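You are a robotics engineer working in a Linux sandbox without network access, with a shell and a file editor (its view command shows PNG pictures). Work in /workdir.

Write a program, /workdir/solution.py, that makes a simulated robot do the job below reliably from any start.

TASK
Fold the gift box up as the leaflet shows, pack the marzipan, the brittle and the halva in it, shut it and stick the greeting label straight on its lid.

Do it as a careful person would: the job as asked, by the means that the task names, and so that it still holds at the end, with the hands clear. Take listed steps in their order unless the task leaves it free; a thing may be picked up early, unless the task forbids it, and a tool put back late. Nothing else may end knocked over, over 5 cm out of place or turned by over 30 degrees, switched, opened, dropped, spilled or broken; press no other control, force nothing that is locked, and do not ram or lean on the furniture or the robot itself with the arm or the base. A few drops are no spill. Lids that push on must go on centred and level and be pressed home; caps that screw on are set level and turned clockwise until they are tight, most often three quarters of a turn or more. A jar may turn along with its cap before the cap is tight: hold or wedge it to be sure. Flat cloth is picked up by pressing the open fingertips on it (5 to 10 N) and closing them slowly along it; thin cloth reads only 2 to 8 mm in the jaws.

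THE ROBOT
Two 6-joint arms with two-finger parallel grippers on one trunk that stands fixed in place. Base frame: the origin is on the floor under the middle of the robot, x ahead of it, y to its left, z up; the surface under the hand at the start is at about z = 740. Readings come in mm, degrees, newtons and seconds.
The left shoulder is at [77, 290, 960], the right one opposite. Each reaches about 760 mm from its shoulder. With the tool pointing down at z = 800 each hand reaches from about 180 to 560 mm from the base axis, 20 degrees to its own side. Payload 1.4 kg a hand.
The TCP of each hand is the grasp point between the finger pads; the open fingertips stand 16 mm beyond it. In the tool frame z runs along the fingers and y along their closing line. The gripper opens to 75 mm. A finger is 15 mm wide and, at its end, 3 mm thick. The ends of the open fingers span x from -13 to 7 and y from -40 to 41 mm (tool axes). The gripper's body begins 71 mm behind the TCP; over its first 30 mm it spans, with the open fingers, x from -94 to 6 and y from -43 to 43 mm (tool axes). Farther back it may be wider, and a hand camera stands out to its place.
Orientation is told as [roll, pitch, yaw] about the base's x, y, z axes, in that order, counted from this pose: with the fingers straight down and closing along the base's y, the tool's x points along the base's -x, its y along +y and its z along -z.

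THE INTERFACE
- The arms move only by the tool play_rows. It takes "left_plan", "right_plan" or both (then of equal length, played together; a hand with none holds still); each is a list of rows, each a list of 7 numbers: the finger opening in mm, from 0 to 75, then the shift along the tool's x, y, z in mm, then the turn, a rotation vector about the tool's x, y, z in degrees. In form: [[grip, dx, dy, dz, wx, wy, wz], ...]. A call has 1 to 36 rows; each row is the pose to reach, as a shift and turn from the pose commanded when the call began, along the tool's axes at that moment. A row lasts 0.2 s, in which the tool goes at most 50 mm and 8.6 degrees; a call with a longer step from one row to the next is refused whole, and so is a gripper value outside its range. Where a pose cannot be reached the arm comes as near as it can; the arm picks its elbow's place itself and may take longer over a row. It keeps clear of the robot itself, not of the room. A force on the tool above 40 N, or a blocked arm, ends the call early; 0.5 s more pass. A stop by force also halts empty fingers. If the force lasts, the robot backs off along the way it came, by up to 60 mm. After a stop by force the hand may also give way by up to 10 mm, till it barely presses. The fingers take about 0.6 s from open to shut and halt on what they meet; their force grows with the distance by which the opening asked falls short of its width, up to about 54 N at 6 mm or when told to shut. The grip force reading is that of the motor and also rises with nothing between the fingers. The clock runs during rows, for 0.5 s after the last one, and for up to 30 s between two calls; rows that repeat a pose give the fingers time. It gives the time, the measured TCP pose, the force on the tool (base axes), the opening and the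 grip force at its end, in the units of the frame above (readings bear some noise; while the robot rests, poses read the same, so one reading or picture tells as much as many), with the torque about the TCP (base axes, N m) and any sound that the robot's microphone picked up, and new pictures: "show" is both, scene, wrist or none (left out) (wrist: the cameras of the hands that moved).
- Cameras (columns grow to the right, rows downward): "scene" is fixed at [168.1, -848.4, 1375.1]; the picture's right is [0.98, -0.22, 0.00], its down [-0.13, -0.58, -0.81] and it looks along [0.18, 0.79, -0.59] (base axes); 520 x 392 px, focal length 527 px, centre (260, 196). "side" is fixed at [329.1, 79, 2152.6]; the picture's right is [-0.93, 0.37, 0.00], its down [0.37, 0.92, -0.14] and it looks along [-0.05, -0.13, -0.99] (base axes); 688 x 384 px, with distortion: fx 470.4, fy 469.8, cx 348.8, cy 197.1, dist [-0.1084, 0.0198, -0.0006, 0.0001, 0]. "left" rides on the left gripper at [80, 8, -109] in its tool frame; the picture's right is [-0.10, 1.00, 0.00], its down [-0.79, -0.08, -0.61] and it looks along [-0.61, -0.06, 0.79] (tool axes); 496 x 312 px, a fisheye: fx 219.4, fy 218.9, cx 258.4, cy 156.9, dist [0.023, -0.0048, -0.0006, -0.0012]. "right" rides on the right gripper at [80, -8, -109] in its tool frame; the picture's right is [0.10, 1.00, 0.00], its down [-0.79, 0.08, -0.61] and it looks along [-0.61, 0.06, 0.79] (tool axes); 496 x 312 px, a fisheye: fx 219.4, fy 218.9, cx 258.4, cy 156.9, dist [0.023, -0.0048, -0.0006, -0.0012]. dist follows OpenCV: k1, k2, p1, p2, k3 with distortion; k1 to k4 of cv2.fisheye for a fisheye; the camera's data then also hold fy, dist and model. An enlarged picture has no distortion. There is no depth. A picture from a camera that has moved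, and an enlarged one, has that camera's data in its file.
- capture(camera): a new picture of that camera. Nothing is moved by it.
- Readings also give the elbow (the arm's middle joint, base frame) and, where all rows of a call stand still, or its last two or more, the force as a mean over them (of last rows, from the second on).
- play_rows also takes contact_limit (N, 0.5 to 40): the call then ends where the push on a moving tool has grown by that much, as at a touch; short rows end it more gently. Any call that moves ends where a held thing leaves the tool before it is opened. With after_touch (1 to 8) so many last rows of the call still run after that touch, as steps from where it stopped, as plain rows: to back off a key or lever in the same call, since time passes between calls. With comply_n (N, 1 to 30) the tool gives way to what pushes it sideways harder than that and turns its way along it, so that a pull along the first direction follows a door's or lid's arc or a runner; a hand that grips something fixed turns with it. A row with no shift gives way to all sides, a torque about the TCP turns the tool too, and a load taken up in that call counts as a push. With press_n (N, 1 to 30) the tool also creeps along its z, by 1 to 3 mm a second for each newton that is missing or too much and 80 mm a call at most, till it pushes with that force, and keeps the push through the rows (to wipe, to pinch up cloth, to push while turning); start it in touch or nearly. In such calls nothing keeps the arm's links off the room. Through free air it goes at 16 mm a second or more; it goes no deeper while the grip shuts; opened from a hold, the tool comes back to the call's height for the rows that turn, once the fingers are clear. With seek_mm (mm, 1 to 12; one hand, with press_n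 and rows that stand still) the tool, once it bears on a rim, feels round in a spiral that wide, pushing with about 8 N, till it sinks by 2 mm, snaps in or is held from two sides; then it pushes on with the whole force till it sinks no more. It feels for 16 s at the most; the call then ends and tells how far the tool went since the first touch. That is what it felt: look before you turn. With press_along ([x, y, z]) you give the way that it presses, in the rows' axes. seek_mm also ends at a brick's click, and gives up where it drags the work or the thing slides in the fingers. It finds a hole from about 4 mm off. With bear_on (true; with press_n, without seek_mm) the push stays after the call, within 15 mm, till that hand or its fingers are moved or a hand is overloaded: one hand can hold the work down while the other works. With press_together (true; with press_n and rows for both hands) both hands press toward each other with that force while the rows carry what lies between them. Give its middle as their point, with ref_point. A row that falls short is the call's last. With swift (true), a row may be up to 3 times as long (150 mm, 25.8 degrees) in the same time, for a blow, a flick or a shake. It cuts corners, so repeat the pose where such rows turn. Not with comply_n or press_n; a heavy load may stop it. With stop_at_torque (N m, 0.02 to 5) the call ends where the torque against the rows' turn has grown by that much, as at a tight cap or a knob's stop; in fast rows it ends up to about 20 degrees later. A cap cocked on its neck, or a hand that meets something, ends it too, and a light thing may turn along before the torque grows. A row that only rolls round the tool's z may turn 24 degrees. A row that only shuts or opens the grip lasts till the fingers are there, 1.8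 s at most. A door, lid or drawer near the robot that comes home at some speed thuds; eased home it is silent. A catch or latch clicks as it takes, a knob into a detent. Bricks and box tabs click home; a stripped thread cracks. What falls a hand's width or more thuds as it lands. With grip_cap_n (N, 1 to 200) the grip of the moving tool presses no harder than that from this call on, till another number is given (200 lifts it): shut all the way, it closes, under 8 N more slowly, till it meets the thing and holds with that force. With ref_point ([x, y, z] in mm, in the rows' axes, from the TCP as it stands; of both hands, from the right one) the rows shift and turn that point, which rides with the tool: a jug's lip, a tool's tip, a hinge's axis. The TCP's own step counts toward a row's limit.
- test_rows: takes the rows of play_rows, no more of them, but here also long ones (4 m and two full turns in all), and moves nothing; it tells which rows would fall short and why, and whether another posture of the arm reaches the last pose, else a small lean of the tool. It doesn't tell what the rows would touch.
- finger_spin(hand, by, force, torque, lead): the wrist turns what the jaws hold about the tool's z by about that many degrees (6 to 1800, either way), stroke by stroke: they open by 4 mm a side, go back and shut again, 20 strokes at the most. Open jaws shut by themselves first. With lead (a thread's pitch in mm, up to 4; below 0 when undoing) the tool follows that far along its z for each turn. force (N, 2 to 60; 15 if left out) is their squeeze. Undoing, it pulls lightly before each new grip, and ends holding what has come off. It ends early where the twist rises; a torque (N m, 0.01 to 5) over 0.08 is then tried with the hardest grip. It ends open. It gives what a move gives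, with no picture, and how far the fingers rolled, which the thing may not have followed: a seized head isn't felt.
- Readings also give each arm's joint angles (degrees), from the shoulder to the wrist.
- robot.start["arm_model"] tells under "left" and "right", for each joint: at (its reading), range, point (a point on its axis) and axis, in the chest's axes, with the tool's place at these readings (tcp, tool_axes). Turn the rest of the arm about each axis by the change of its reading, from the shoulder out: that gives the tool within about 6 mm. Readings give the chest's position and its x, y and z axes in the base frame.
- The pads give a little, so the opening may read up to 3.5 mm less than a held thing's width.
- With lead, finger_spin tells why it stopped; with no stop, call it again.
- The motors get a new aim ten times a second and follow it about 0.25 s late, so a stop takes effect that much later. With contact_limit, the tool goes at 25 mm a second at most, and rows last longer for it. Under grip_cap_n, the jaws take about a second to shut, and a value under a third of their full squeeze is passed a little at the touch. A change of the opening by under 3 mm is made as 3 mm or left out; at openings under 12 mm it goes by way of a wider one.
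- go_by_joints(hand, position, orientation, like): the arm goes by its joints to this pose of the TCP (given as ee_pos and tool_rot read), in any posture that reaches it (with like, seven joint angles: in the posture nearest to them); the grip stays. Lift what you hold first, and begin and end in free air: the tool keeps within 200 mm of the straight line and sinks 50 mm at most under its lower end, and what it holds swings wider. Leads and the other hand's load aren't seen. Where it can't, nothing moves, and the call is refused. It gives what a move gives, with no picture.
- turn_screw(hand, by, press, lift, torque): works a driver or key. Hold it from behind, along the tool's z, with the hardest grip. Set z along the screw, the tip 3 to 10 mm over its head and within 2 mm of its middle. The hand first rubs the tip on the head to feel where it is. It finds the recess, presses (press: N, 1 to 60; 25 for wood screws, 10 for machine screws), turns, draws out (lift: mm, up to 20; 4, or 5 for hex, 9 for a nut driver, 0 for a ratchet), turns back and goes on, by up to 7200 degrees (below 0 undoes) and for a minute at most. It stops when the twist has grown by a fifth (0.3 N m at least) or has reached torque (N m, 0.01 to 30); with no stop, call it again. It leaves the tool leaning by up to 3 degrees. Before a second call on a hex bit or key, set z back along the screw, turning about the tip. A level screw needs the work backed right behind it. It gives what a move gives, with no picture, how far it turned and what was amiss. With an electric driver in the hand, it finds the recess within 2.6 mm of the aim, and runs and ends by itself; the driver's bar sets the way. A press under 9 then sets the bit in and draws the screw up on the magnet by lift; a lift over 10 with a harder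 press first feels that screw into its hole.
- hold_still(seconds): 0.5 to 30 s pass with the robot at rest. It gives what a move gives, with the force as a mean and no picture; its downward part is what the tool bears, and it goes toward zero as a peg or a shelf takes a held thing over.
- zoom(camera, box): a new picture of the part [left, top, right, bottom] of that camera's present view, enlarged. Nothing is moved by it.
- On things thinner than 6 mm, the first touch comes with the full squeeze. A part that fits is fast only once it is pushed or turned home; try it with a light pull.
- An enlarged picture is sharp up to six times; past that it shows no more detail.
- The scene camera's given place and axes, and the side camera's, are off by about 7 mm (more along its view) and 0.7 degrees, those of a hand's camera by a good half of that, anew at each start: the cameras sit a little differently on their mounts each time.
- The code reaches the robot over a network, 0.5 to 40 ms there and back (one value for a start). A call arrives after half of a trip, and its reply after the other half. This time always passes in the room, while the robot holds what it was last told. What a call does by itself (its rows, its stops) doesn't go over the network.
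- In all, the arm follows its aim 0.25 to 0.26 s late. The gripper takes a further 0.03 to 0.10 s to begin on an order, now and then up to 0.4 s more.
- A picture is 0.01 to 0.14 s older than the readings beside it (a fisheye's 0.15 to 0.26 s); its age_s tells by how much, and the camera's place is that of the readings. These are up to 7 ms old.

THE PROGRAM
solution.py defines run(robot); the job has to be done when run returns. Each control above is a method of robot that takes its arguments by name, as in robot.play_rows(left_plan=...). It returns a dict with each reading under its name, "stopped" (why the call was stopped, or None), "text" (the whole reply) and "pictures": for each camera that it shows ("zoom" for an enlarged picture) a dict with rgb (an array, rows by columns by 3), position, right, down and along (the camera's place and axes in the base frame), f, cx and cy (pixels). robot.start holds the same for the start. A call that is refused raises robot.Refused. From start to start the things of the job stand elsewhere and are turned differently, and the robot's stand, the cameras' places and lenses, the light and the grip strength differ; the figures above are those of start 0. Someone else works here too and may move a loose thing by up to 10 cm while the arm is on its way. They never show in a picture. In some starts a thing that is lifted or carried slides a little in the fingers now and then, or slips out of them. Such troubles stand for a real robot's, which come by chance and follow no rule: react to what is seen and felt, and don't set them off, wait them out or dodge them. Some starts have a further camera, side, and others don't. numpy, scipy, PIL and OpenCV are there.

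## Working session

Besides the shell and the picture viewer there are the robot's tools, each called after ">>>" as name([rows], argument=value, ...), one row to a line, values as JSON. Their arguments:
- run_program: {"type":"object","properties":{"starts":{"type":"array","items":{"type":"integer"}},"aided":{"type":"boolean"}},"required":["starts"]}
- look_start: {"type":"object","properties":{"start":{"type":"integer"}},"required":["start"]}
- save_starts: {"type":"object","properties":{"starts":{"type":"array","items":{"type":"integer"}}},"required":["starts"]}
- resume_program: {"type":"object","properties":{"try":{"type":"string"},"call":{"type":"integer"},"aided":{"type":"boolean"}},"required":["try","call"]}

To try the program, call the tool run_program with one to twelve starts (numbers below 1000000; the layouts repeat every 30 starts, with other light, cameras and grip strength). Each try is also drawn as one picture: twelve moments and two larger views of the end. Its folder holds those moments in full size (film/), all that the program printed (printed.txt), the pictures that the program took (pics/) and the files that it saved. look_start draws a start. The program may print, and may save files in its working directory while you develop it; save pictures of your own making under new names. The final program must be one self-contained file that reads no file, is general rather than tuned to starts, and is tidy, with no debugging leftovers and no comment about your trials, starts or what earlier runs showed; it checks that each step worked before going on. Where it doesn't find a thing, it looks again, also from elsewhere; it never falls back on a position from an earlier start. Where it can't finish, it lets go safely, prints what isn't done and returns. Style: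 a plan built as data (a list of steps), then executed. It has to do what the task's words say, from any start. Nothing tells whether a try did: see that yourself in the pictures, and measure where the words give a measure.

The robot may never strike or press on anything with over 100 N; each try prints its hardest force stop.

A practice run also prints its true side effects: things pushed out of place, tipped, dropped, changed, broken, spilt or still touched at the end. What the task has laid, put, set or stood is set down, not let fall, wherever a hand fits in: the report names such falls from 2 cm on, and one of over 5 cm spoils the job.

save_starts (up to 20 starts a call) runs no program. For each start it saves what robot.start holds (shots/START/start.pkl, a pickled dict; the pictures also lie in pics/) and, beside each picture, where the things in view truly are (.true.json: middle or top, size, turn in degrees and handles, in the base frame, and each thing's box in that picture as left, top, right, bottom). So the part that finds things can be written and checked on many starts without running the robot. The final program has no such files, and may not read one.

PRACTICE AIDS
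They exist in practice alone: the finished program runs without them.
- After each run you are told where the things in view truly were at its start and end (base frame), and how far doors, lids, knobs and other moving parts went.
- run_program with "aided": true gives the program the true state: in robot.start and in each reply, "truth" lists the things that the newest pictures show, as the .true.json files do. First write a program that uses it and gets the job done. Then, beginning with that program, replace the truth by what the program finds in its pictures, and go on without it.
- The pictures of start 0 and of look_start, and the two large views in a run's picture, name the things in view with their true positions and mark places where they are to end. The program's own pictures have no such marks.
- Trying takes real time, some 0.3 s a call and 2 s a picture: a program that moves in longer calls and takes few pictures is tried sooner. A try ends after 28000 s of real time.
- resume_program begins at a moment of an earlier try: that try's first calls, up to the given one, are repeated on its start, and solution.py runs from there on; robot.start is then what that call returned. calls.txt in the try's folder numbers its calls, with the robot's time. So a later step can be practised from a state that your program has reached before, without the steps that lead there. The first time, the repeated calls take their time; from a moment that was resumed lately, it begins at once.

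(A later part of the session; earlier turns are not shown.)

```bash
cd /workdir; cat dev/base.py dev/mot.py dev/core.py
```

```text
import numpy as np, cv2, re, time, pickle, json
from functools import lru_cache, partial
from itertools import product
from scipy.spatial.transform import Rotation as Rot
R0=np.diag([-1.,1.,-1.])
def rpy2R(r): return Rot.from_euler('xyz',r,degrees=True).as_matrix()@R0
def R2rpy(R): return Rot.from_matrix(R@R0.T).as_euler('xyz',degrees=True)
def rv(v): return Rot.from_rotvec(np.asarray(v,float),degrees=True).as_matrix()
def logR(R): return Rot.from_matrix(R).as_rotvec(degrees=True)
def T_(R,p):
    T=np.eye(4); T[:3,:3]=R; T[:3,3]=p; return T
def inv(T): return T_(T[:3,:3].T,-T[:3,:3].T@T[:3,3])
def Rx(a): return rv([a,0,0])
def Ry(a): return rv([0,a,0])
def Rz(a): return rv([0,0,a])
def interp(A,B,s):
    return T_(A[:3,:3]@rv(s*logR(A[:3,:3].T@B[:3,:3])),A[:3,3]*(1-s)+B[:3,3]*s)
def pose(r,h): return T_(rpy2R(r[h+'_tool_rot']),r[h+'_ee_pos'])
def camT(p): return T_(np.stack([p['right'],p['down'],p['along']],1),p['position'])
def project(p,P,T=None):
    if T is None: T=camT(p)
    Q=(np.asarray(P,float)-T[:3,3])@T[:3,:3]
    f=p['f']; fy=p.get('fy',f)
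    if p.get('model')=='fisheye':
        r=np.hypot(Q[...,0],Q[...,1])+1e-9; th=np.minimum(np.arctan2(r,Q[...,2]),1.5); k=p['dist']
        d=th*(1+k[0]*th**2+k[1]*th**4+k[2]*th**6+k[3]*th**8)/r
        x,y=Q[...,0]*d,Q[...,1]*d
    else:
        x,y=Q[...,0]/Q[...,2],Q[...,1]/Q[...,2]
        if 'dist' in p:
            k=p['dist']; r2=x*x+y*y; d=1+k[0]*r2+k[1]*r2**2+k[4]*r2**3
            x,y=x*d+2*k[2]*x*y+k[3]*(r2+2*x*x),y*d+k[2]*(r2+2*y*y)+2*k[3]*x*y
    return np.stack([f*x+p['cx'],fy*y+p['cy']],-1)
def loadpic(fn):
    p=json.load(open(fn.replace('.png','.json')))
    p={k:(np.array(v) if isinstance(v,list) else v) for k,v in p.items()}
    p['rgb']=cv2.imread(fn)[:,:,::-1].copy(); return p
np.set_printoptions(precision=1,suppress=True,linewidth=200)
H=('left','right')
DEAD=np.array([.34,1.2,.93,.74,.72,.62])
LASH=np.array([.18,.08,.05,.08,.08,.16])
STIFF=np.radians([75,70,70,10,10,10.])
FLEX=np.array([0,.02,.01,.6,.38,.3])
TIP=np.array([1.,0,16]); PALM=np.array([6.,0,-66])
def grav(K,q):
    T,p,a=K.chain(q)
    tau=np.zeros(6)
    for c,m,l in (((p[1]+p[2])/2,1.5,2),((p[2]+p[3])/2,1.,3),(p[4],.8,5),(tf(T,[-40,0,-110]),1.,6)):
        tau[:l]+=np.sum(a[:l]*np.cross((c-p[:l])/1000,[0,0,-9.8*m]),1)
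    return tau
# The hand as balls (tool frame: middle and radius), for keeping it clear of the robot's crossbeam and shoulders.
BALLS=np.array([(x,side*y,z,r) for x,y,z,r in ((88,6,-122,30),(-6,45,-52,37),(-78,34,-59,46),(2,39,3,25),(-47,0,-189,54)) for side in (1,-1)])
def body_room(T):
    x,y,z=tf(T,BALLS[:,:3]).T; y=np.abs(y)
    def beyond(*d): return np.linalg.norm(np.maximum(d,0),axis=0)+np.minimum(np.max(d,0),0)
    return (np.minimum(beyond(x-149,np.abs(z-827)-24,y-418),beyond(np.hypot(x-36,y-290)-57,z-990))-BALLS[:,3]).min()
def shun_body(T,room=6):
    """The pose tilted about the fingertips, by 20 degrees at most, till it is clear of the robot."""
    for _ in range(20):
        if body_room(T)>room: break
        slope=np.array([body_room(at(tf(T,TIP),rv(e)@T[:3,:3]))-body_room(T) for e in np.eye(3)])
        T=at(tf(T,TIP),rv(slope/(np.linalg.norm(slope)+1e-6))@T[:3,:3])
    return T
class Arm:
    bearing=TIP
    def __init__(s,h,r,model):
        s.h=h; s.K=Kin(model); s.off=np.zeros(6); s.mount=np.zeros(6); s.dead=DEAD.copy()
        s.q=joints(r,h); s.read(r); s.qc=s.q.copy(); s.cmd=s.K.fk(s.q); s.grip=min(75,r[h+'_finger_gap']); s.load=np.zeros(6); s.goal=s.pose(); s.F=np.zeros(3); s.lost=False
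    def read(s,r):
        s.q=s.K.ik(pose(r,s.h),joints(r,s.h))[0]; s.gap=r[s.h+'_finger_gap']
    def lag(s): return np.clip((s.qc-s.load-s.q)/(.7*s.dead),-1,1)
    def bend(s,q,lag): return s.off+FLEX*grav(s.K,q)-LASH*lag
    def pose(s): return s.K.fk(s.q+s.bend(s.q,s.lag()))
    def camera(s,p): return s.pose()@inv(s.K.fk(s.q))@camT(p)@delta(s.mount)
    def rows(s,way):
        warned=0; out=[]; q=s.q.copy(); lag=s.lag()
        for T,g,F in way:
            qt,err=s.K.ik(T,q+s.off,spare=3.5)
            if err>3 and not warned: warned=1; print('unreachable',s.h,T[:3,3],R2rpy(T[:3,:3]),qt,err)
            if err>12: raise Trouble('the %s hand cannot reach its work'%s.h)
            qn=qt-s.bend(qt,0)
            lag=np.clip(lag+(qn+LASH*lag-q)/.15,-1,1)
            q=qn+LASH*lag
            _,p,a=s.K.chain(q)
            load=np.sum(a*np.cross((tf(T,s.bearing)-p)/1000,F),1)/STIFF
            qc=np.clip(q+lag*s.dead+load,s.K.rng[:,0]+.3,s.K.rng[:,1]-.3)
            out.append((shun_body(s.K.fk(qc)),g,qc,load))
        return out
def apart(A,B):
    """The distance and the angle between two poses."""
    return np.array([np.linalg.norm(A[:3,3]-B[:3,3]),np.linalg.norm(logR(A[:3,:3].T@B[:3,:3]))])
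def as_row(start,T,grip):
    D=inv(start)@T
    return [float(x) for x in (np.clip(grip,0,75),*D[:3,3],*logR(D[:3,:3]))]
SHORTFALL=' hand out of reach, approached as far as the arm can'
class Bot:
    """Moves the arms along ways of (pose, opening, force), and keeps track of what they were last told."""
    def __init__(s,robot):
        s.robot=robot; s.r=robot.start; s.heard=[]; s.carrying={}
        s.arm={h:Arm(h,s.r,s.r['arm_model'][h]) for h in H}
    def take(s,r):
        s.r=r; s.heard+=re.findall(r'\w+',str(r.get('heard','')))
        for a in s.arm.values(): a.read(r)
        return r
    def resync(s,h):
        """After a stop the commanded pose is known only roughly. This sets it anew; the hand must be in free air."""
        a=s.arm[h]; pose={'position':a.cmd[:3,3].tolist(),'orientation':R2rpy(a.cmd[:3,:3]).tolist()}
        s.take(s.robot.go_by_joints(hand=h,like=s.r[h+'_joint angles'],**pose)); a.lost=False
    def play(s,ways,patience=5,**kw):
        n=max(len(v) for v in ways.values()); ways={h:v+[v[-1]]*(n-len(v)) for h,v in ways.items()}
        rows={h:s.arm[h].rows(v) for h,v in ways.items()}; fine={h:[(s.arm[h].cmd,)] for h in ways}; source=[0]
        for i in range(n):
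            m=int(np.ceil(max(1e-3,*(max(apart(fine[h][-1][0],rows[h][i][0])/[49,8.4]) for h in ways)))); source+=[i]*m
            for h in ways: fine[h]+=[(interp(fine[h][-1][0],rows[h][i][0],(k+1)/m),)+rows[h][i][1:] for k in range(m)]
        for k in range(1,len(source),36):
            r=s.take(s.robot.play_rows(**{h+'_plan':[as_row(s.arm[h].cmd,T,g) for T,g,_,_ in v[k:k+36]] for h,v in fine.items()},**kw))
            hitch=r['stopped'] or ' '.join(r.get(h+SHORTFALL,'') for h in ways).strip()
            ended=re.search(r'row (\d+)',hitch); row=min(len(source)-1,k+(int(ended[1])-1 if ended else 35))
            for h,v in fine.items():
                a=s.arm[h]; a.cmd,a.grip,a.qc,a.load=v[row]; a.goal=ways[h][source[row]][0]
                short=re.search(r'short by (\S+) mm and (\S+) deg',r.get(h+SHORTFALL,''))
                if short:
                    part=np.array(short.groups(),float)@[1,3]/(apart(a.cmd,v[row-1][0])@[1,3]+.1)
                    a.cmd=interp(a.cmd,v[row-1][0],min(1,part)); a.lost=True
            if not hitch: continue
            print('   HITCH',hitch[:90],*[ints(s.arm[h].goal[:3,3]) for h in ways],*[f'F{ints(r[h+"_wrist_force"])}' for h in H])
            if r['stopped']:
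                kept={h:[(a.goal,a.grip,a.F)] for h,a in s.arm.items()}
                s.halted()
                if patience and ('left the tool' in hitch and not s.carrying or not any(h+' hand' in hitch for h in ways)):
                    return s.play({**kept,**{h:v[source[row]:] for h,v in ways.items()}},patience-1,**kw)
            elif patience:
                rest=[i for i in range(source[row],n) if any(apart(v[i][0],v[source[row]][0])@[1,3]>4 or v[i][1]!=s.arm[h].grip for h,v in ways.items())]
                return s.play({h:v[rest[0]:] for h,v in ways.items()},patience-1,**kw) if rest else r
            for a in s.arm.values(): a.goal=a.pose(); a.F=np.zeros(3); a.lost=True
            raise Trouble(hitch)
        return s.r
    def move(s,mm=20,deg=5,hold=0,kw={},**tg):
        """each target: pose or (pose, grip[, force])"""
        legs={}
        for h,Ts in tg.items():
            if not isinstance(Ts,list): Ts=[Ts]
            a=s.arm[h]; A=a.goal; g0=a.grip; F0=a.F; v=[]
            for T in Ts:
                T=T if isinstance(T,tuple) else (T,)
                B=T[0]; g1=T[1] if len(T)>1 and T[1] is not None else g0; F1=np.array(T[2],float) if len(T)>2 else np.zeros(3)
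                n=int(max(1,np.ceil(np.linalg.norm(A[:3,3]-B[:3,3])/mm),np.ceil(np.linalg.norm(logR(A[:3,:3].T@B[:3,:3]))/deg),np.ceil(np.linalg.norm(F1-F0)/3)))
                v+=[(interp(A,B,t),g0+(g1-g0)*t,F0+(F1-F0)*t) for t in np.arange(1,n+1)/n]
                A,g0,F0=B,g1,F1
            legs[h]=v+[v[-1]]*hold; a.F=F0
        return s.play(legs,**kw)
    def halted(s):
        for a in s.arm.values(): a.qc=a.q.copy(); a.cmd=a.K.fk(a.q); a.load=np.zeros(6)
    def err(s,h):
        a=s.arm[h]; return tf(a.pose(),TIP)-tf(a.goal,TIP)
def at(p,R,pt=TIP): return T_(R,np.asarray(p,float)-R@np.asarray(pt,float))
S=dict(left=1,right=-1); LR=dict(left='L',right='R'); OTHER=dict(left='right',right='left')
OPEN=75; TABLE=740.; CARD_Z=741.5
CREASE=.0138
class Trouble(Exception):
    """A step did not go as planned."""
def sincos(a): return np.sin(np.radians(a)),np.cos(np.radians(a))
def axes(z,x):
    z=np.array(z,float)/np.linalg.norm(z); x=np.array(x,float); x=x-z*(x@z); x/=np.linalg.norm(x)
    return np.stack([x,np.cross(z,x),z],1)
def hand(h,lean,pitch=0,yaw=0):
    """Tool axes: leaning outward, pitched (below 0 the fingers point ahead), and turned so that the camera goes outward."""
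    return Rx(-S[h]*lean)@Ry(pitch)@Rz(-S[h]*yaw)@R0
def up(T,z): return planar(0,0,0,z)@T
def back_off(T,d): return T@planar(0,0,0,-d)
def yaw_of(T): return np.degrees(np.arctan2(T[1,0],T[0,0]))
def place_of(T): return np.array([*T[:2,3],yaw_of(T)])
def finger_points(gap):
    z=np.linspace(15,-50,27); edge=np.interp(-z,[-15,-6,15,30,40,43],[-4,-14,-35,-55,-75,-94]); thick=np.interp(-z,[-15,0,12,30,50],[3,5.3,7.6,15,24])
    P=np.vstack([np.c_[edge,0*z+3,z],np.c_[0*z+6,thick,z]])+[0,gap/2,0]
    return np.vstack([P,P*[1,-1,1]])
def touch(F,panel,R,spot,side=-1,gap=0):
    """The tool's pose with its tip at a spot of a panel and the fingers just touching the outer (-1) or inner (1) face."""
    T=at([*spot,0],F[:3,:3].T@R); P=tf(T,finger_points(gap))
    T[2,3]+=side*(HALF_T-(P[outside(panel,P)<.5,2]*side).min())
    return F@T
class Core:
    def __init__(s,robot):
        s.robot=robot; s.bot=Bot(robot); s.arm=s.bot.arm; s.B=planar(350,-30,0,CARD_Z); s.ang={n:0. for n in NAMES}
        s.frame={}; s.packed={}; s.calibrated=False; s.label=None; s.sweets={}; s.locked=set(); s.creased=set(); s.labelled=False; s.holding=set(); s.error=(8,3.5)
    def move(s,**k): return s.bot.move(**k)
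    def view(s,camera):
        p=s.robot.capture(camera=camera)['pictures'][camera]; hands=[(a.pose(),a.gap,h==camera) for h,a in s.arm.items()]
        if camera not in H: return View(p,camT(p),hands,None,(8,.8))
        a=s.arm[camera]; return View(p,a.camera(p),hands,tf(a.pose(),TIP),s.error)
    def look(s,*hs,scan={},moved=None,must=True):
        """Finds the box afresh with these hands' cameras; scan: hinges that have been worked, with the range they may be in."""
        views=[s.view(h) for h in hs]; moved=moved or ((3,3,1) if s.holding else (10,10,3))
        square=[part+LR[h] for h in s.locked for part in ('outer','earF','earB')]+['front','back']*(len(s.locked)==2); s.ang.update(dict.fromkeys(square,89.8))
        spread={n:2. for n in NAMES if s.ang[n]>5 and n not in square}; spread.update({n:12. for n in scan})
        def fit(B,reaches):
            f=Fit(views,B,s.ang).refine(spread,moved,reaches)
            for n,(low,high) in scan.items(): f.scan(n,low,high)
            return f.refine({**spread,**{n:5. for n in scan}},(3,3,1),(6,4,2.5)) if scan else f
        f=fit(s.B,(14,8,5,3,2.5))
        if f.share<.8 and must:
            f=max([f]+[fit(B,(20,12,8,5,3,2.5)) for B in search(views,s.B,s.ang,24 if s.holding else 120,10 if s.holding else 35,3)],key=Fit.score)
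        s.seen(hs,f)
        if must: s.expect(f.sound(),'the box is not to be made out')
        elif not f.sound() or f.share<.75 and max(apart(E@f.B,s.frame[h])[0] for h,E in zip(hs,f.shifts))>16: return f
        s.frame={h:E@inv(s.B)@f.B for h,E in s.frame.items()}|{h:E@f.B for h,E in zip(hs,f.shifts)}; s.B,s.ang=f.B,f.ang
        return f
    def seen(s,hs,f): pass
    def shift_box(s,place): s.frame={h:E@inv(s.B)@place for h,E in s.frame.items()}; s.B=place
    def home_pose(s,h,spot=(-25,160,185)):
        """Where a hand waits beside the box and looks at it, not too close to its own shoulder."""
        T=s.B@at(np.multiply(spot,[1,S[h],1]),hand(h,15,0,75))
        T[0,3]=max(T[0,3],77+np.sqrt(max(0,255**2-(S[h]*T[1,3]-290)**2)))
        return T
    def home(s,*hs):
        s.move(mm=35,deg=7,hold=2,**{h:(s.home_pose(h),None if h in s.bot.carrying else OPEN) for h in hs})
        for h in hs:
            if s.arm[h].lost: s.bot.resync(h)
    def park(s,h): s.move(mm=35,deg=7,**{h:s.home_pose(h,(-25,235,190))})
    def survey(s,**scan):
        free=[h for h in H if h not in s.holding]; s.home(*free)
        return s.look(*free,scan=scan)
    def aim(s,grip=0,**poses):
        """Goes to these poses (box frame, the last near the work) and measures there how the box lies for each hand."""
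        s.move(mm=35,deg=7,hold=2,**{h:[(s.frame[h]@T,grip) for T in Ts] for h,Ts in poses.items()})
        s.look(*poses,must=False)
    def hold(s,h,spot,R,force=11,gap=0):
        """Pins the card to the table with the fingertips."""
        T=at(spot,R)
        if h in s.holding: s.holding.remove(h); s.move(mm=25,**{h:[s.arm[h].goal,up(s.arm[h].goal,30)]})
        else: s.move(mm=35,deg=7,**{h:(s.frame[h]@up(T,110),gap)})
        s.aim(gap,**{h:[up(T,30)]}); T=s.frame[h]@T
        s.move(mm=8,hold=2,**{h:[(up(T,10),gap),(T,gap),(T,gap,[0,0,-6])]}); e=s.bot.err(h)[2]; T=up(T,e)
        s.move(mm=8,**{h:[(up(T,2),gap,[0,0,-6]),(T,gap,[0,0,-force])]}); s.holding.add(h); print('   hold',round(e,1),round(s.bot.err(h)[2],1),ints(s.bot.r[h+'_wrist_force']))
    def let_go(s,h):
        if h in s.holding:
            T=s.arm[h].goal; s.holding.remove(h); gap=s.arm[h].grip or 30*(s.arm[h].gap>1)
            s.move(mm=25,kw=dict(grip_cap_n=200),**{h:[T,(T,gap),(T,gap),back_off(T,15),up(back_off(T,70),50)]})
    def stroke(s,h,panel,keys,spot,side=-1,push=1.,gap=0):
        """Waypoints (box frame) that swing a panel through keys of (angle, lean, pitch, yaw), with the force its crease takes."""
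        keys=np.c_[keys,np.broadcast_to(spot,(len(keys),2))]; p=PANELS[panel]; way=[]; width=np.ptp(p['poly']@p['axis'][:2])
        for t in np.linspace(0,len(keys)-1,int(np.abs(np.diff(keys[:,0])).sum()/9)+2):
            a,*turn,x,y=[np.interp(t,range(len(keys)),k) for k in keys.T]; F=frames({**s.ang,panel:a})[panel]
            radius=np.linalg.norm(np.cross([x,y,0]-p['piv'],p['axis'])); bend=max(0,min(a-s.ang[panel],max(.45*a,15))) if side<0 else -15
            way.append((touch(F,panel,hand(h,*turn),(x,y),side,gap),gap,F[:3,2]*push*CREASE*width*bend/radius))
        return way[:1]*2+way
    def follow(s,ways,**k):
        return s.move(**{'mm':10,**k},**{h:[(s.frame[h]@w[0],w[1],s.frame[h][:3,:3]@(w[2] if len(w)>2 else np.zeros(3))) for w in way] for h,way in ways.items()})
    def insist(s,h,T,gap,force,most=28):
        """Pushes ever harder along a waypoint's force. Returns whether the fingertips have got there."""
        along=force/np.linalg.norm(force)
        for push in np.arange(np.linalg.norm(force)+3,most,3):
            s.follow({h:[(T,gap,along*push)]},hold=3); print('   insist',round(push),ints(s.bot.err(h)),ints(s.bot.r[h+'_wrist_force']))
            if s.frame[h][:3,:3]@along@s.bot.err(h)>-2: return True
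        return False
    def expect(s,ok,otherwise):
        if not ok: raise Trouble(otherwise)
    def gripping(s,what,*hs): s.expect(min(s.arm[h].gap for h in hs)>.8,what+' is not in the jaws')
    def wait(s,seconds): s.bot.take(s.robot.hold_still(seconds=seconds))
    # ---- finding the blank and calibrating the arms on it
    def find_blank(s):
        views=[s.view(c) for c in s.robot.start['pictures']]
        fits=[Fit(views,B,s.ang).refine({},(15,15,5),(24,16,10,6,4,2.5)) for B in search(views,planar(350,-30,0,CARD_Z),s.ang,220,45,2)]
        f=max(fits,key=Fit.score)
        if not f.sound(): raise Trouble('the blank is not to be made out')
        s.B=f.B; s.frame={h:s.B for h in H}; s.least_x=s.B[0,3]-65-.9*abs(yaw_of(s.B))
    def calibrate(s):
        """Looks at the flat blank from several postures and fits each arm's joint offsets and camera mount."""
        x,y=np.clip(s.B[0,3]+50,340,420),s.B[1,3]*.7; shots={h:[] for h in H}
        s.move(mm=35,deg=7,**{h:T_(a.pose()[:3,:3],np.r_[a.pose()[:2,3],max(a.pose()[2,3],950)]) for h,a in s.arm.items()})
        for dx,dy,z,*turn in ((-20,150,930,10,0,0),(20,120,870,0,-25,-20),(-30,170,860,48,5,0),(30,180,875,30,-25,25),(-40,150,885,20,-5,85),(10,165,845,20,0,10)):
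            s.move(mm=35,deg=7,hold=3,**{h:(T_(hand(h,*turn),[x+dx,y+S[h]*dy,z]),OPEN) for h in H})
            for h,a in s.arm.items():
                v=s.view(h); f=Fit([v],s.B,s.ang).refine({},(.01,.01,.01),(26,18,12,8,5,3,2.5))
                if f.sound(): shots[h].append((a.q.copy(),a.bend(a.q,a.lag())-a.off,inv(a.K.fk(a.q))@camT(v.p),inv(f.shifts[0]@s.B)@v.C,np.abs(a.qc-a.q),v.p))
        if min(map(len,shots.values()))<4: raise Trouble('too few views of the blank')
        mounts={h:fit_mount([t[5] for t in shots[h]],shots[h][0][2],OPEN) for h in H}
        def misses(x):
            out=[]
            for h,own in zip(H,x[3:].reshape(2,12)):
                out.append(np.linalg.cholesky(mounts[h][1]).T@(own[6:]-mounts[h][0]))
                for q,bend,X,C,_,_ in shots[h]:
                    model=s.arm[h].K.fk(q+bend+own[:6]); true=s.B@planar(*x[:3])@C@inv(X@delta(own[6:]))
                    out.append(np.r_[tf(true,TIP)-tf(model,TIP),logR(true[:3,:3]@model[:3,:3].T)*4])
            return np.ravel(out)*2
        own=np.r_[1/np.array([1,1.2,1.2,2,1.5,2]),np.zeros(6)]
        x,r,_=robust_fit(misses,np.r_[np.zeros(9),mounts['left'][0],np.zeros(6),mounts['right'][0]],2,3,np.r_[1/6,1/6,1,own,own])
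        if np.percentile(np.abs(r),90)>14: raise Trouble('the views of the blank disagree')
        for h,own in zip(H,x[3:].reshape(2,12)):
            a=s.arm[h]; a.off,a.mount=own[:6],own[6:]; a.goal=a.pose(); a.dead=(DEAD+np.median([t[4] for t in shots[h]],0))/2
        s.B=s.B@planar(*x[:3]); s.frame={h:s.B for h in H}; s.error=(4,1.2); s.calibrated=True
```

```bash
cd /workdir; cat dev/fold.py
```

```text
EAR_REACH=472; EAR_SPAN=56.8
class Fold(Placing):
    def pads(s,way,**k):
        """Moves both outer finger pads alike beside the back ears; way: (y, z, squeeze, press). Returns where the pads are in the box frame."""
        pad={h:[1,S[h]*OPEN/2,15] for h in H}
        s.follow({h:[(at([88,S[h]*y,z+s.floor[h]],hand(h,14),pad[h]),OPEN,[0,-S[h]*f,-fz]) for y,z,f,fz in way] for h in H},**k)
        return {h:tf(inv(s.frame[h])@s.arm[h].pose(),pad[h]) for h in H}
    def prise_back_ears(s):
        """Lifts the back ears off the table by squeezing their edges between the hands' pads."""
        edge=YEAR+EAR_SPAN; s.floor={h:0 for h in H}
        s.aim(OPEN,**{h:[at([88,S[h]*(edge+12),z],hand(h,14),[1,S[h]*OPEN/2,15]) for z in (90,28)] for h in H})
        p=s.pads([(edge+12,12,0,0),(edge+12,-1.5,0,0),(edge+12,-1.5,0,4)],hold=1); s.floor={h:p[h][2]+1.5 for h in H}
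        if min(s.ang['earBL'],s.ang['earBR'])>10: return s.pads([(edge+12,20,0,0)],hold=2)
        s.pads([(edge-2,-1.5,0,4),(edge-2,-1.5,9,4)],mm=5,hold=1)
        arc=[(YEAR+EAR_SPAN*sincos(a)[1]-2,EAR_SPAN*sincos(a)[0]-3,9*(1-a/70),0) for a in (6,12,20,30,40)]
        s.pads([(edge-2,-1.5,9,0)]+arc,mm=5,hold=10); s.pads([(arc[-1][0]+4,arc[-1][1]-6,0,0),(edge+12,20,0,0)],mm=12,hold=2)
        s.ang.update(earBL=16,earBR=16); s.look(*H,scan=dict(earBL=(0,40),earBR=(0,40)))
    def ear_grip(s,h,wall,ear=58,slant=38,out=32,along=38,side=0,end='back'):
        """The tool's pose (box frame) with an ear between the pads, the fingers slanted in the ear's plane."""
        u,w=np.array([0,S[h],0.]),np.array([1,0,0.]); sign=1 if end=='back' else -1; si,co=sincos(sign*slant); name='ear'+end[0].upper()+LR[h]
        return frames({end:wall,name:ear})[name]@at([sign*(XW+along),S[h]*(YEAR+out),side],axes(-(co*u+si*w),si*u-co*w),[1,0,15])
    def flat_place(s):
        """The nearest place for the flat blank where both hands reach its back ears and have room there; None if it lies there."""
        now=place_of(s.B); shifts=np.array([(x,y,a) for x in range(-120,41,10) for y in range(-120,121,10) for a in range(-30,31,5)])
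        places=now+shifts; far=places[:,0]+300*sincos(places[:,2])[1]+65*np.abs(sincos(places[:,2])[0]); still=np.flatnonzero(~shifts.any(1))[0]
        cost=np.linalg.norm(shifts*[1,1,3],axis=1)*.3+4*np.maximum(0,np.where(shifts.any(1),16,3)-s.clearance(places,ROOM['flat']))
        cost+=5*np.maximum(0,far-max(far[still],545))+5*np.maximum(0,s.least_x-20-places[:,0])
        for h in H:
            ear=places[:,:2]+np.c_[np.cross([0,0,1],np.c_[sincos(places[:,2])[::-1]+(0*far,)])[:,:2]]*S[h]*140+np.c_[sincos(places[:,2])[::-1]]*90
            cost+=5*np.maximum(0,np.linalg.norm(ear-[60,S[h]*300],axis=1)-EAR_REACH-14*~shifts.any(1))
        best=np.argmin(cost)
        return None if best==still else planar(*places[best],CARD_Z)
    def drag_grip(s,h,place):
        """The easiest way (box frame) for a hand's fingertips to bear on the blank, both where it lies and at this place."""
        options=[(abs(pitch)+abs(x-10)*.1+abs(yaw-60)*.05,at([x,S[h]*100,HALF_T],Rz(-yaw_of(s.B@interp(np.eye(4),inv(s.B)@place,.5)))@hand(h,12,pitch,yaw)))
                 for x in (-35,10,50) for pitch in (0,-15) for yaw in (0,30,60,90)]
        return min(options,key=lambda o:o[0]+s.strain(h,s.B@o[1],s.B@up(o[1],70),place@o[1]))[1]
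    def drag_blank(s):
        """Draws the flat blank, under the fingertips of both hands, to where its back wall can be raised."""
        for _ in range(3):
            s.survey(); place=s.flat_place()
            if place is None: return
            print('   drag to',ints([*place[:2,3],yaw_of(place)]))
            pad={h:s.drag_grip(h,place) for h in H}; way=inv(s.B)@place; s.aim(**{h:[up(pad[h],70),up(pad[h],25)] for h in H})
            def pull(h):
                d=(s.frame[h]@way@pad[h]-s.frame[h]@pad[h])[:3,3]; return d/max(10,np.linalg.norm(d))*4-[0,0,5]
            s.move(mm=8,hold=2,**{h:[(s.frame[h]@pad[h],0),(s.frame[h]@pad[h],0,[0,0,-5])] for h in H})
            s.move(mm=200,deg=90,hold=2,**{h:[(s.frame[h]@interp(np.eye(4),way,t)@pad[h],0,pull(h)) for t in np.linspace(0,1,24)] for h in H})
            s.shift_box(place); s.follow({h:[(pad[h],0),(up(pad[h],50),0)] for h in H})
    def route(s,place):
        """The blank's way to a place in tenths, swerving as little as will keep it off the board."""
        def way(swerve): return [planar(0,-swerve*min(1,t/.2,(1-t)/.3),0)@interp(s.B,place,t) for t in np.linspace(0,1,11)]
        def cost(swerve):
            places=np.array([place_of(T) for T in way(swerve)[2:-1]])
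            return swerve+3*sum(max(0,14-s.clearance(places,{thing:FLAT}).min()) for thing in ('board','feeder'))
        return way(min(range(0,41,5),key=cost))
    def haul(s,grip,walls,places):
        """Takes both hands through their grips at these wall angles while they slide the box through these places. The box is then taken to lie where they really got."""
        s.follow({h:[(inv(s.B)@place@up(grip(h,a),-1.5),0) for a,place in zip(walls,places)] for h in H},hold=2)
        meant,got=(np.array([tf(T,TIP)[:2] for T in poses]) for poses in ([a.goal for a in s.arm.values()],[a.pose() for a in s.arm.values()]))
        turn=np.degrees(np.angle(complex(*(got[0]-got[1]))/complex(*(meant[0]-meant[1]))))
        s.shift_box(planar(*got.mean(0),turn)@planar(*-meant.mean(0),0)@places[-1]); s.follow({h:[(up(grip(h,walls[-1]),-1.5),0)] for h in H},hold=2)
    def raise_back(s):
        """Takes the back wall by both ears, stands it up and carries the blank to the working place by it."""
        place=s.best_place('walls',390,415,lambda B:min(s.clamp_strain(h,B) for h in H)); place=s.B if place is None else place; print('   to',ints([*place[:2,3],yaw_of(place)]))
        s.pads([(YEAR+63,4,0,0)]+[(YEAR+EAR_SPAN*sincos(a)[1],EAR_SPAN*sincos(a)[0]-15,0,0) for a in (22,30,40,50,58)],mm=8,hold=1)
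        def first(h,wall,out=32): return s.ear_grip(h,wall,58,0,out,28)
        s.follow({h:[(first(h,0,38),14),(first(h,0),14),(first(h,0),0)] for h in H},hold=2); s.gripping('an ear',*H)
        s.haul(first,range(8,49,5),s.route(place)[:9])
        for h in H:
            s.follow({h:[(first(h,48),16)]+[(s.ear_grip(h,48),gap) for gap in (16,16,0)]},hold=2); s.gripping('an ear',h)
        s.haul(s.ear_grip,np.linspace(48,86,6),[interp(s.B,place,t) for t in np.linspace(0,1,6)])
        if apart(s.B,place)@[1,2]>12: s.haul(s.ear_grip,(86,86,86),[interp(s.B,place,t) for t in (0,.85,1.7)])
        s.ang.update(back=86,earBL=58,earBR=58)
    def clamp(s,h,wall,out=33,along=40,side=0):
        """The tool's pose (box frame) that holds a back ear flat in the plane of its wall."""
        return s.ear_grip(h,wall,0,62,out,along,side)@planar(0,0,180)
    def clamp_strain(s,h,B): return s.strain(h,B@s.clamp(h,86,62,55,18),B@s.clamp(h,86),B@s.clamp(h,143))
    def crease_back(s):
        """One hand clamps its ear flat, the other pushes the other ear flat; then the first folds the wall far over, so that it stays upright."""
        def aside(h,y=180,z=110): return at([0,S[h]*y,z],hand(h,28,-10,-10))
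        def release(h):
            s.holding={OTHER[h]}; s.ang['earB'+LR[h]]=34
            s.follow({h:[(s.ear_grip(h,86),26),(s.ear_grip(h,86),26),(s.ear_grip(h,86,out=70,along=70),26),(aside(h),OPEN)]},mm=20,deg=7,hold=3)
            s.look(h,scan={'back':(60,100),'earB'+LR[h]:(15,60)},moved=(15,15,5))
        h=min(H,key=lambda h:s.clamp_strain(h,s.B)); o=OTHER[h]; flat=partial(s.clamp,h); print('to',h)
        release(h); wall=s.ang['back']; s.ang['earB'+LR[h]]=2
        s.follow({h:[(flat(wall,75,85,18),OPEN),(flat(wall,62,55,18),OPEN),(flat(wall,33,34,16),OPEN)]},mm=14,deg=7,hold=1)
        s.follow({h:[(flat(wall,33,34,16*t),max(10,OPEN*t)) for t in (.7,.4,.1,0)]+[(flat(wall),10),(flat(wall),0)]},mm=8,hold=3); s.gripping('the ear',h)
        release(o); ear='earB'+LR[o]; way=s.stroke(o,ear,[(s.ang[ear]+22,8,-36,90),(-4,8,-36,90)],(XW+28,S[o]*(YEAR+40)),1)
        s.follow({o:[(up(way[0][0],70),0)]},mm=25,deg=7); s.follow({o:[way[0][:2]]+way}); s.wait(5)
        s.follow({o:[way[0][:2],(up(way[0][0],70),0),(inv(s.B)@s.home_pose(o,(-20,250,160)),0)]},mm=25,deg=7)
        s.follow({h:[(flat(a),0) for a in (95,105,115,125,135,143)]},hold=1); s.wait(8)
        s.follow({h:[(flat(a),0) for a in (130,115,100,87)]+[(flat(87),60),(flat(87,side=12),60),(flat(87,70,80,12),60),(aside(h,z=140),OPEN)]},mm=15,deg=7)
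        s.holding=set(); s.ang.update(back=80,earBL=8,earBR=8); s.survey(back=(0,100),earBL=(0,60),earBR=(0,60),lid=(0,40))
    def pin_pose(s,h): return at((28,S[h]*45,HALF_T),Rz(S[h]*24)@hand(h,41,0,90))
    def pin_base(s,h):
        """Pins the base where the front wall can be folded far over it."""
        T=s.pin_pose(h); s.hold(h,tf(T,TIP),T[:3,:3],15,20)
    def prise_front_ear(s,h):
        """Bends a front ear up a little by its edge, then gets a finger's pad well under that edge and swings the ear up."""
        def pad(out,z,f=0,fz=0,lean=14): return at([-90,S[h]*(YEAR+out),z],hand(h,lean,10),[1,S[h]*20,15]),40,[0,-S[h]*f,-fz]
        def edge(a,below,f=0,lean=14): return pad(EAR_SPAN*sincos(a)[1]-2-below*lean/80,floor+EAR_SPAN*sincos(a)[0]-below,f,0,lean)
        beside=EAR_SPAN+12; start=s.ang['earF'+LR[h]]; s.aim(40,**{h:[pad(beside,110)[0],pad(beside,30)[0]]})
        s.follow({h:[pad(beside,12),pad(beside,-1.5),pad(beside,-1.5,0,4)]},hold=1); floor=max(-3,tf(inv(s.frame[h])@s.arm[h].pose(),[1,S[h]*20,15])[2])
        s.expect(floor<8,'the finger does not get down beside the ear')
        if start<12:
            way=[pad(EAR_SPAN-2,floor,f,fz) for f,fz in ((0,4),(7,4),(7,4),(7,0))]+[edge(a,1,7*(1-a/70)) for a in (6,12,20,30,40)]
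            s.follow({h:way+way[-1:]*10+[pad(50,floor+28),pad(beside,floor+20),pad(beside,floor+3)]},mm=6); start=16
        s.follow({h:[pad(EAR_SPAN+6,floor+3)]+[edge(a,max(14,EAR_SPAN*sincos(start)[0]-3),1.5,np.interp(a,(20,58),(14,30))) for a in np.linspace(start+6,58,5)]},mm=8,hold=1)
    def lift_front(s):
        """Prises a front ear up and raises the front wall by it, while the other hand pins the card."""
        def grip(h,slant,wall=0,out=33): return s.ear_grip(h,wall,58,slant,out,40,end='front')
        def cost(h,slant): return s.strain(h,*[s.B@grip(h,slant,a) for a in (0,35,45+.7*slant)],spare=22)-slant-3*s.ang['earF'+LR[h]]
        if s.ang['front']>14: return
        h,slant=min(product(H,(10,5,0,-5,-10)),key=lambda choice:cost(*choice)); o=OTHER[h]; ear='earF'+LR[h]; top=47+.7*slant; print('to',h,slant)
        s.hold(o,(-88,S[o]*45,HALF_T),hand(o,26,0,90),15,30); s.prise_front_ear(h)
        s.follow({h:[(grip(h,slant,0,out),gap) for out,gap in ((38,26),(33,18),(33,18),(33,0))]},hold=2); s.gripping('the ear',h)
        s.ang[ear]=58; s.holding.add(h); s.pin_base(o); s.holding={o}
        s.follow({h:[(grip(h,slant,a),0,2*frames({'front':a})['front'][:3,2]*a/top) for a in np.linspace(0,top,8)]},hold=1); s.wait(6); T=grip(h,slant,25)
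        s.follow({h:[(grip(h,slant,36),0),(T,0),(T,30),(T,30),(back_off(T,45),30),(up(back_off(T,60),40),30)]},mm=15,deg=7)
        s.ang.update({'front':24,ear:32}); s.survey(front=(0,45),**{ear:(0,50)}); s.expect(s.ang['front']>14,'the front wall did not rise')
    def flatten_front_ears(s):
        """Presses a bent front ear flat again; else it would catch on the table when its wall is folded over."""
        for h in sorted(H,key=lambda h:h in s.holding):
            ear='earF'+LR[h]
            if s.ang[ear]<17: continue
            if s.holding!={OTHER[h]}: s.let_go(h); s.pin_base(OTHER[h])
            way=s.stroke(h,ear,[(s.ang[ear]+18,4,8,0),(-10,10,8,0)],(-XW-20,S[h]*(YEAR+42)),1); first=way[0][0]
            s.aim(**{h:[up(first,80),up(first,25)]}); s.follow({h:way}); s.wait(6)
            s.follow({h:[(first,0),(up(first,70),0)]},mm=20); s.ang[ear]=10; s.survey(front=(10,70),**{ear:(-15,40)})
    def push_front(s,top):
        """Gets a fingertip under the front wall and pushes the wall over to this angle, bearing upward so that the edge cannot jam."""
        def cost(h): return s.strain(h,s.B@at((-130,S[h]*26,5),hand(h,14,-20,90)))+s.strain(OTHER[h],s.B@s.pin_pose(OTHER[h]))+25*(h in s.holding)
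        h=min(H,key=cost); o=OTHER[h]; start=s.ang['front']; print('to',h)
        if s.holding!={o}: s.let_go(h); s.home(h); s.pin_base(o)
        keys=np.array([[np.interp(a,FRONT_KEYS[0],row) for row in FRONT_KEYS] for a in (start,*[a for a in FRONT_KEYS[0] if start+8<a<top-3],top)])
        way=s.stroke(h,'front',keys[:,:4],[(-XW-r,S[h]*(44 if top>100 else 27)) for r in keys[:,4]]); way=[(up(T,max(0,5-tf(T,TIP)[2])),0,force*(1+1.5/(np.linalg.norm(force)+.1))) for T,_,force in way]
        ready=planar(-14,0,0)@way[0][0]; s.aim(**{h:[up(ready,90),up(ready,30)]})
        jam=len(way)-3 if top>100 else None; s.follow({h:[(ready,0)]*2+way[:jam and jam+1]},mm=8,hold=2)
        if jam: s.insist(h,*way[jam]); s.follow({h:way[jam:]},mm=8,hold=2)
        there=not jam or s.insist(h,*way[-1]); s.wait(10 if jam else 2)
        back=[w[:2] for w in way[::-2] if tf(w[0],TIP)[0]>-85]; leave=[((-106,45,50),20),((-115,55,75),20),((-100,90,120),20)]
        s.follow({h:back+[(at(np.multiply(p,[1,S[h],1]),hand(h,lean,-16,85)),0) for p,lean in leave]},mm=18)
        return there
    def raise_front(s):
        """Pushes the front wall upright once, which leaves it high enough for its ears to be flattened."""
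        if s.ang['front']>38 or max(s.ang['earFL'],s.ang['earFR'])<17: return
        s.push_front(100); s.ang.update(front=48); s.survey(front=(0,100)); s.expect(s.ang['front']>35,'the front wall slipped off the finger')
    def crease_front(s):
        """Pushes the front wall far over, so that it stays upright."""
        for _ in range(2):
            there=s.push_front(153); s.ang.update(front=85 if there else 75,earFL=-8,earFR=-8); s.let_go(*s.holding); s.survey(front=(0,100),earFL=(-33,45),earFR=(-33,45))
            if s.ang['front']>81: break
    def crease_ear(s,h,wall):
        """Swings an ear far in, stroking it downward so that its wall stays upright. A finger of the other hand keeps the wall from tipping inward."""
        ear='ear'+wall+LR[h]; sign=1 if wall=='B' else -1; keys=EAR_KEYS[wall]; spots=[(sign*(XW+z),S[h]*(YEAR+r)) for z,r in ((28,31),(30,35),(23,38),(10,41))]
        if h in s.holding: s.let_go(h); s.home(h)
        s.hold(OTHER[h],(sign*5,-S[h]*45,HALF_T),hand(OTHER[h],25,0,90),14,OPEN)
        ahead=next((pitch for pitch in (0,-6,-12,-18) if wall=='F' or s.posture(h,s.B@at((88,S[h]*128,25),hand(h,45,pitch)))[0][2]>42),-24); print('   ahead',ahead)
        keys=[(a,lean,min(pitch,ahead),yaw) for a,lean,pitch,yaw in keys]
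        way=s.stroke(h,ear,[(min(s.ang[ear],8)-15,*keys[0][1:])]+keys[1:],spots); first=way[0][0]
        if wall=='B':
            s.aim(**{h:[at((10,S[h]*190,z),hand(h,45,-15)) for z in (120,75)]}); way=[(at((82-ahead/3,S[h]*172,54),hand(h,45,min(-4,ahead))),0)]+way
        else: s.aim(**{h:[back_off(first,90),back_off(first,45)]})
        s.follow({h:way}); s.wait(6)
        leave=s.stroke(h,ear,[keys[3],keys[2],(62,*keys[2][1:])],[spots[3],spots[3],spots[2]])
        s.follow({h:[w[:2] for w in leave]+[(back_off(leave[-1][0],80),0)]},mm=18)
        s.ang[ear]=80; s.survey(**{ear:(0,100)})
EAR_KEYS=dict(F=[(0,14,-18,90),(45,22,-18,70),(95,40,-10,35),(147,48,-6,20)],B=[(0,45,0,0),(45,48,-6,0),(95,48,-24,0),(149,42,-44,0)])
# The front wall's angle, the pushing hand's lean, pitch and yaw, and its fingertip's distance from the hinge.
FRONT_KEYS=np.transpose([(15,14,-20,90,52),(45,14,-26,90,53),(78,16,-26,90,54),(100,30,-20,76,50),(118,38,-15,50,50),(136,39,-15,32,50),(146,40,-15,22,47),(160,40,-15,22,46)])
```

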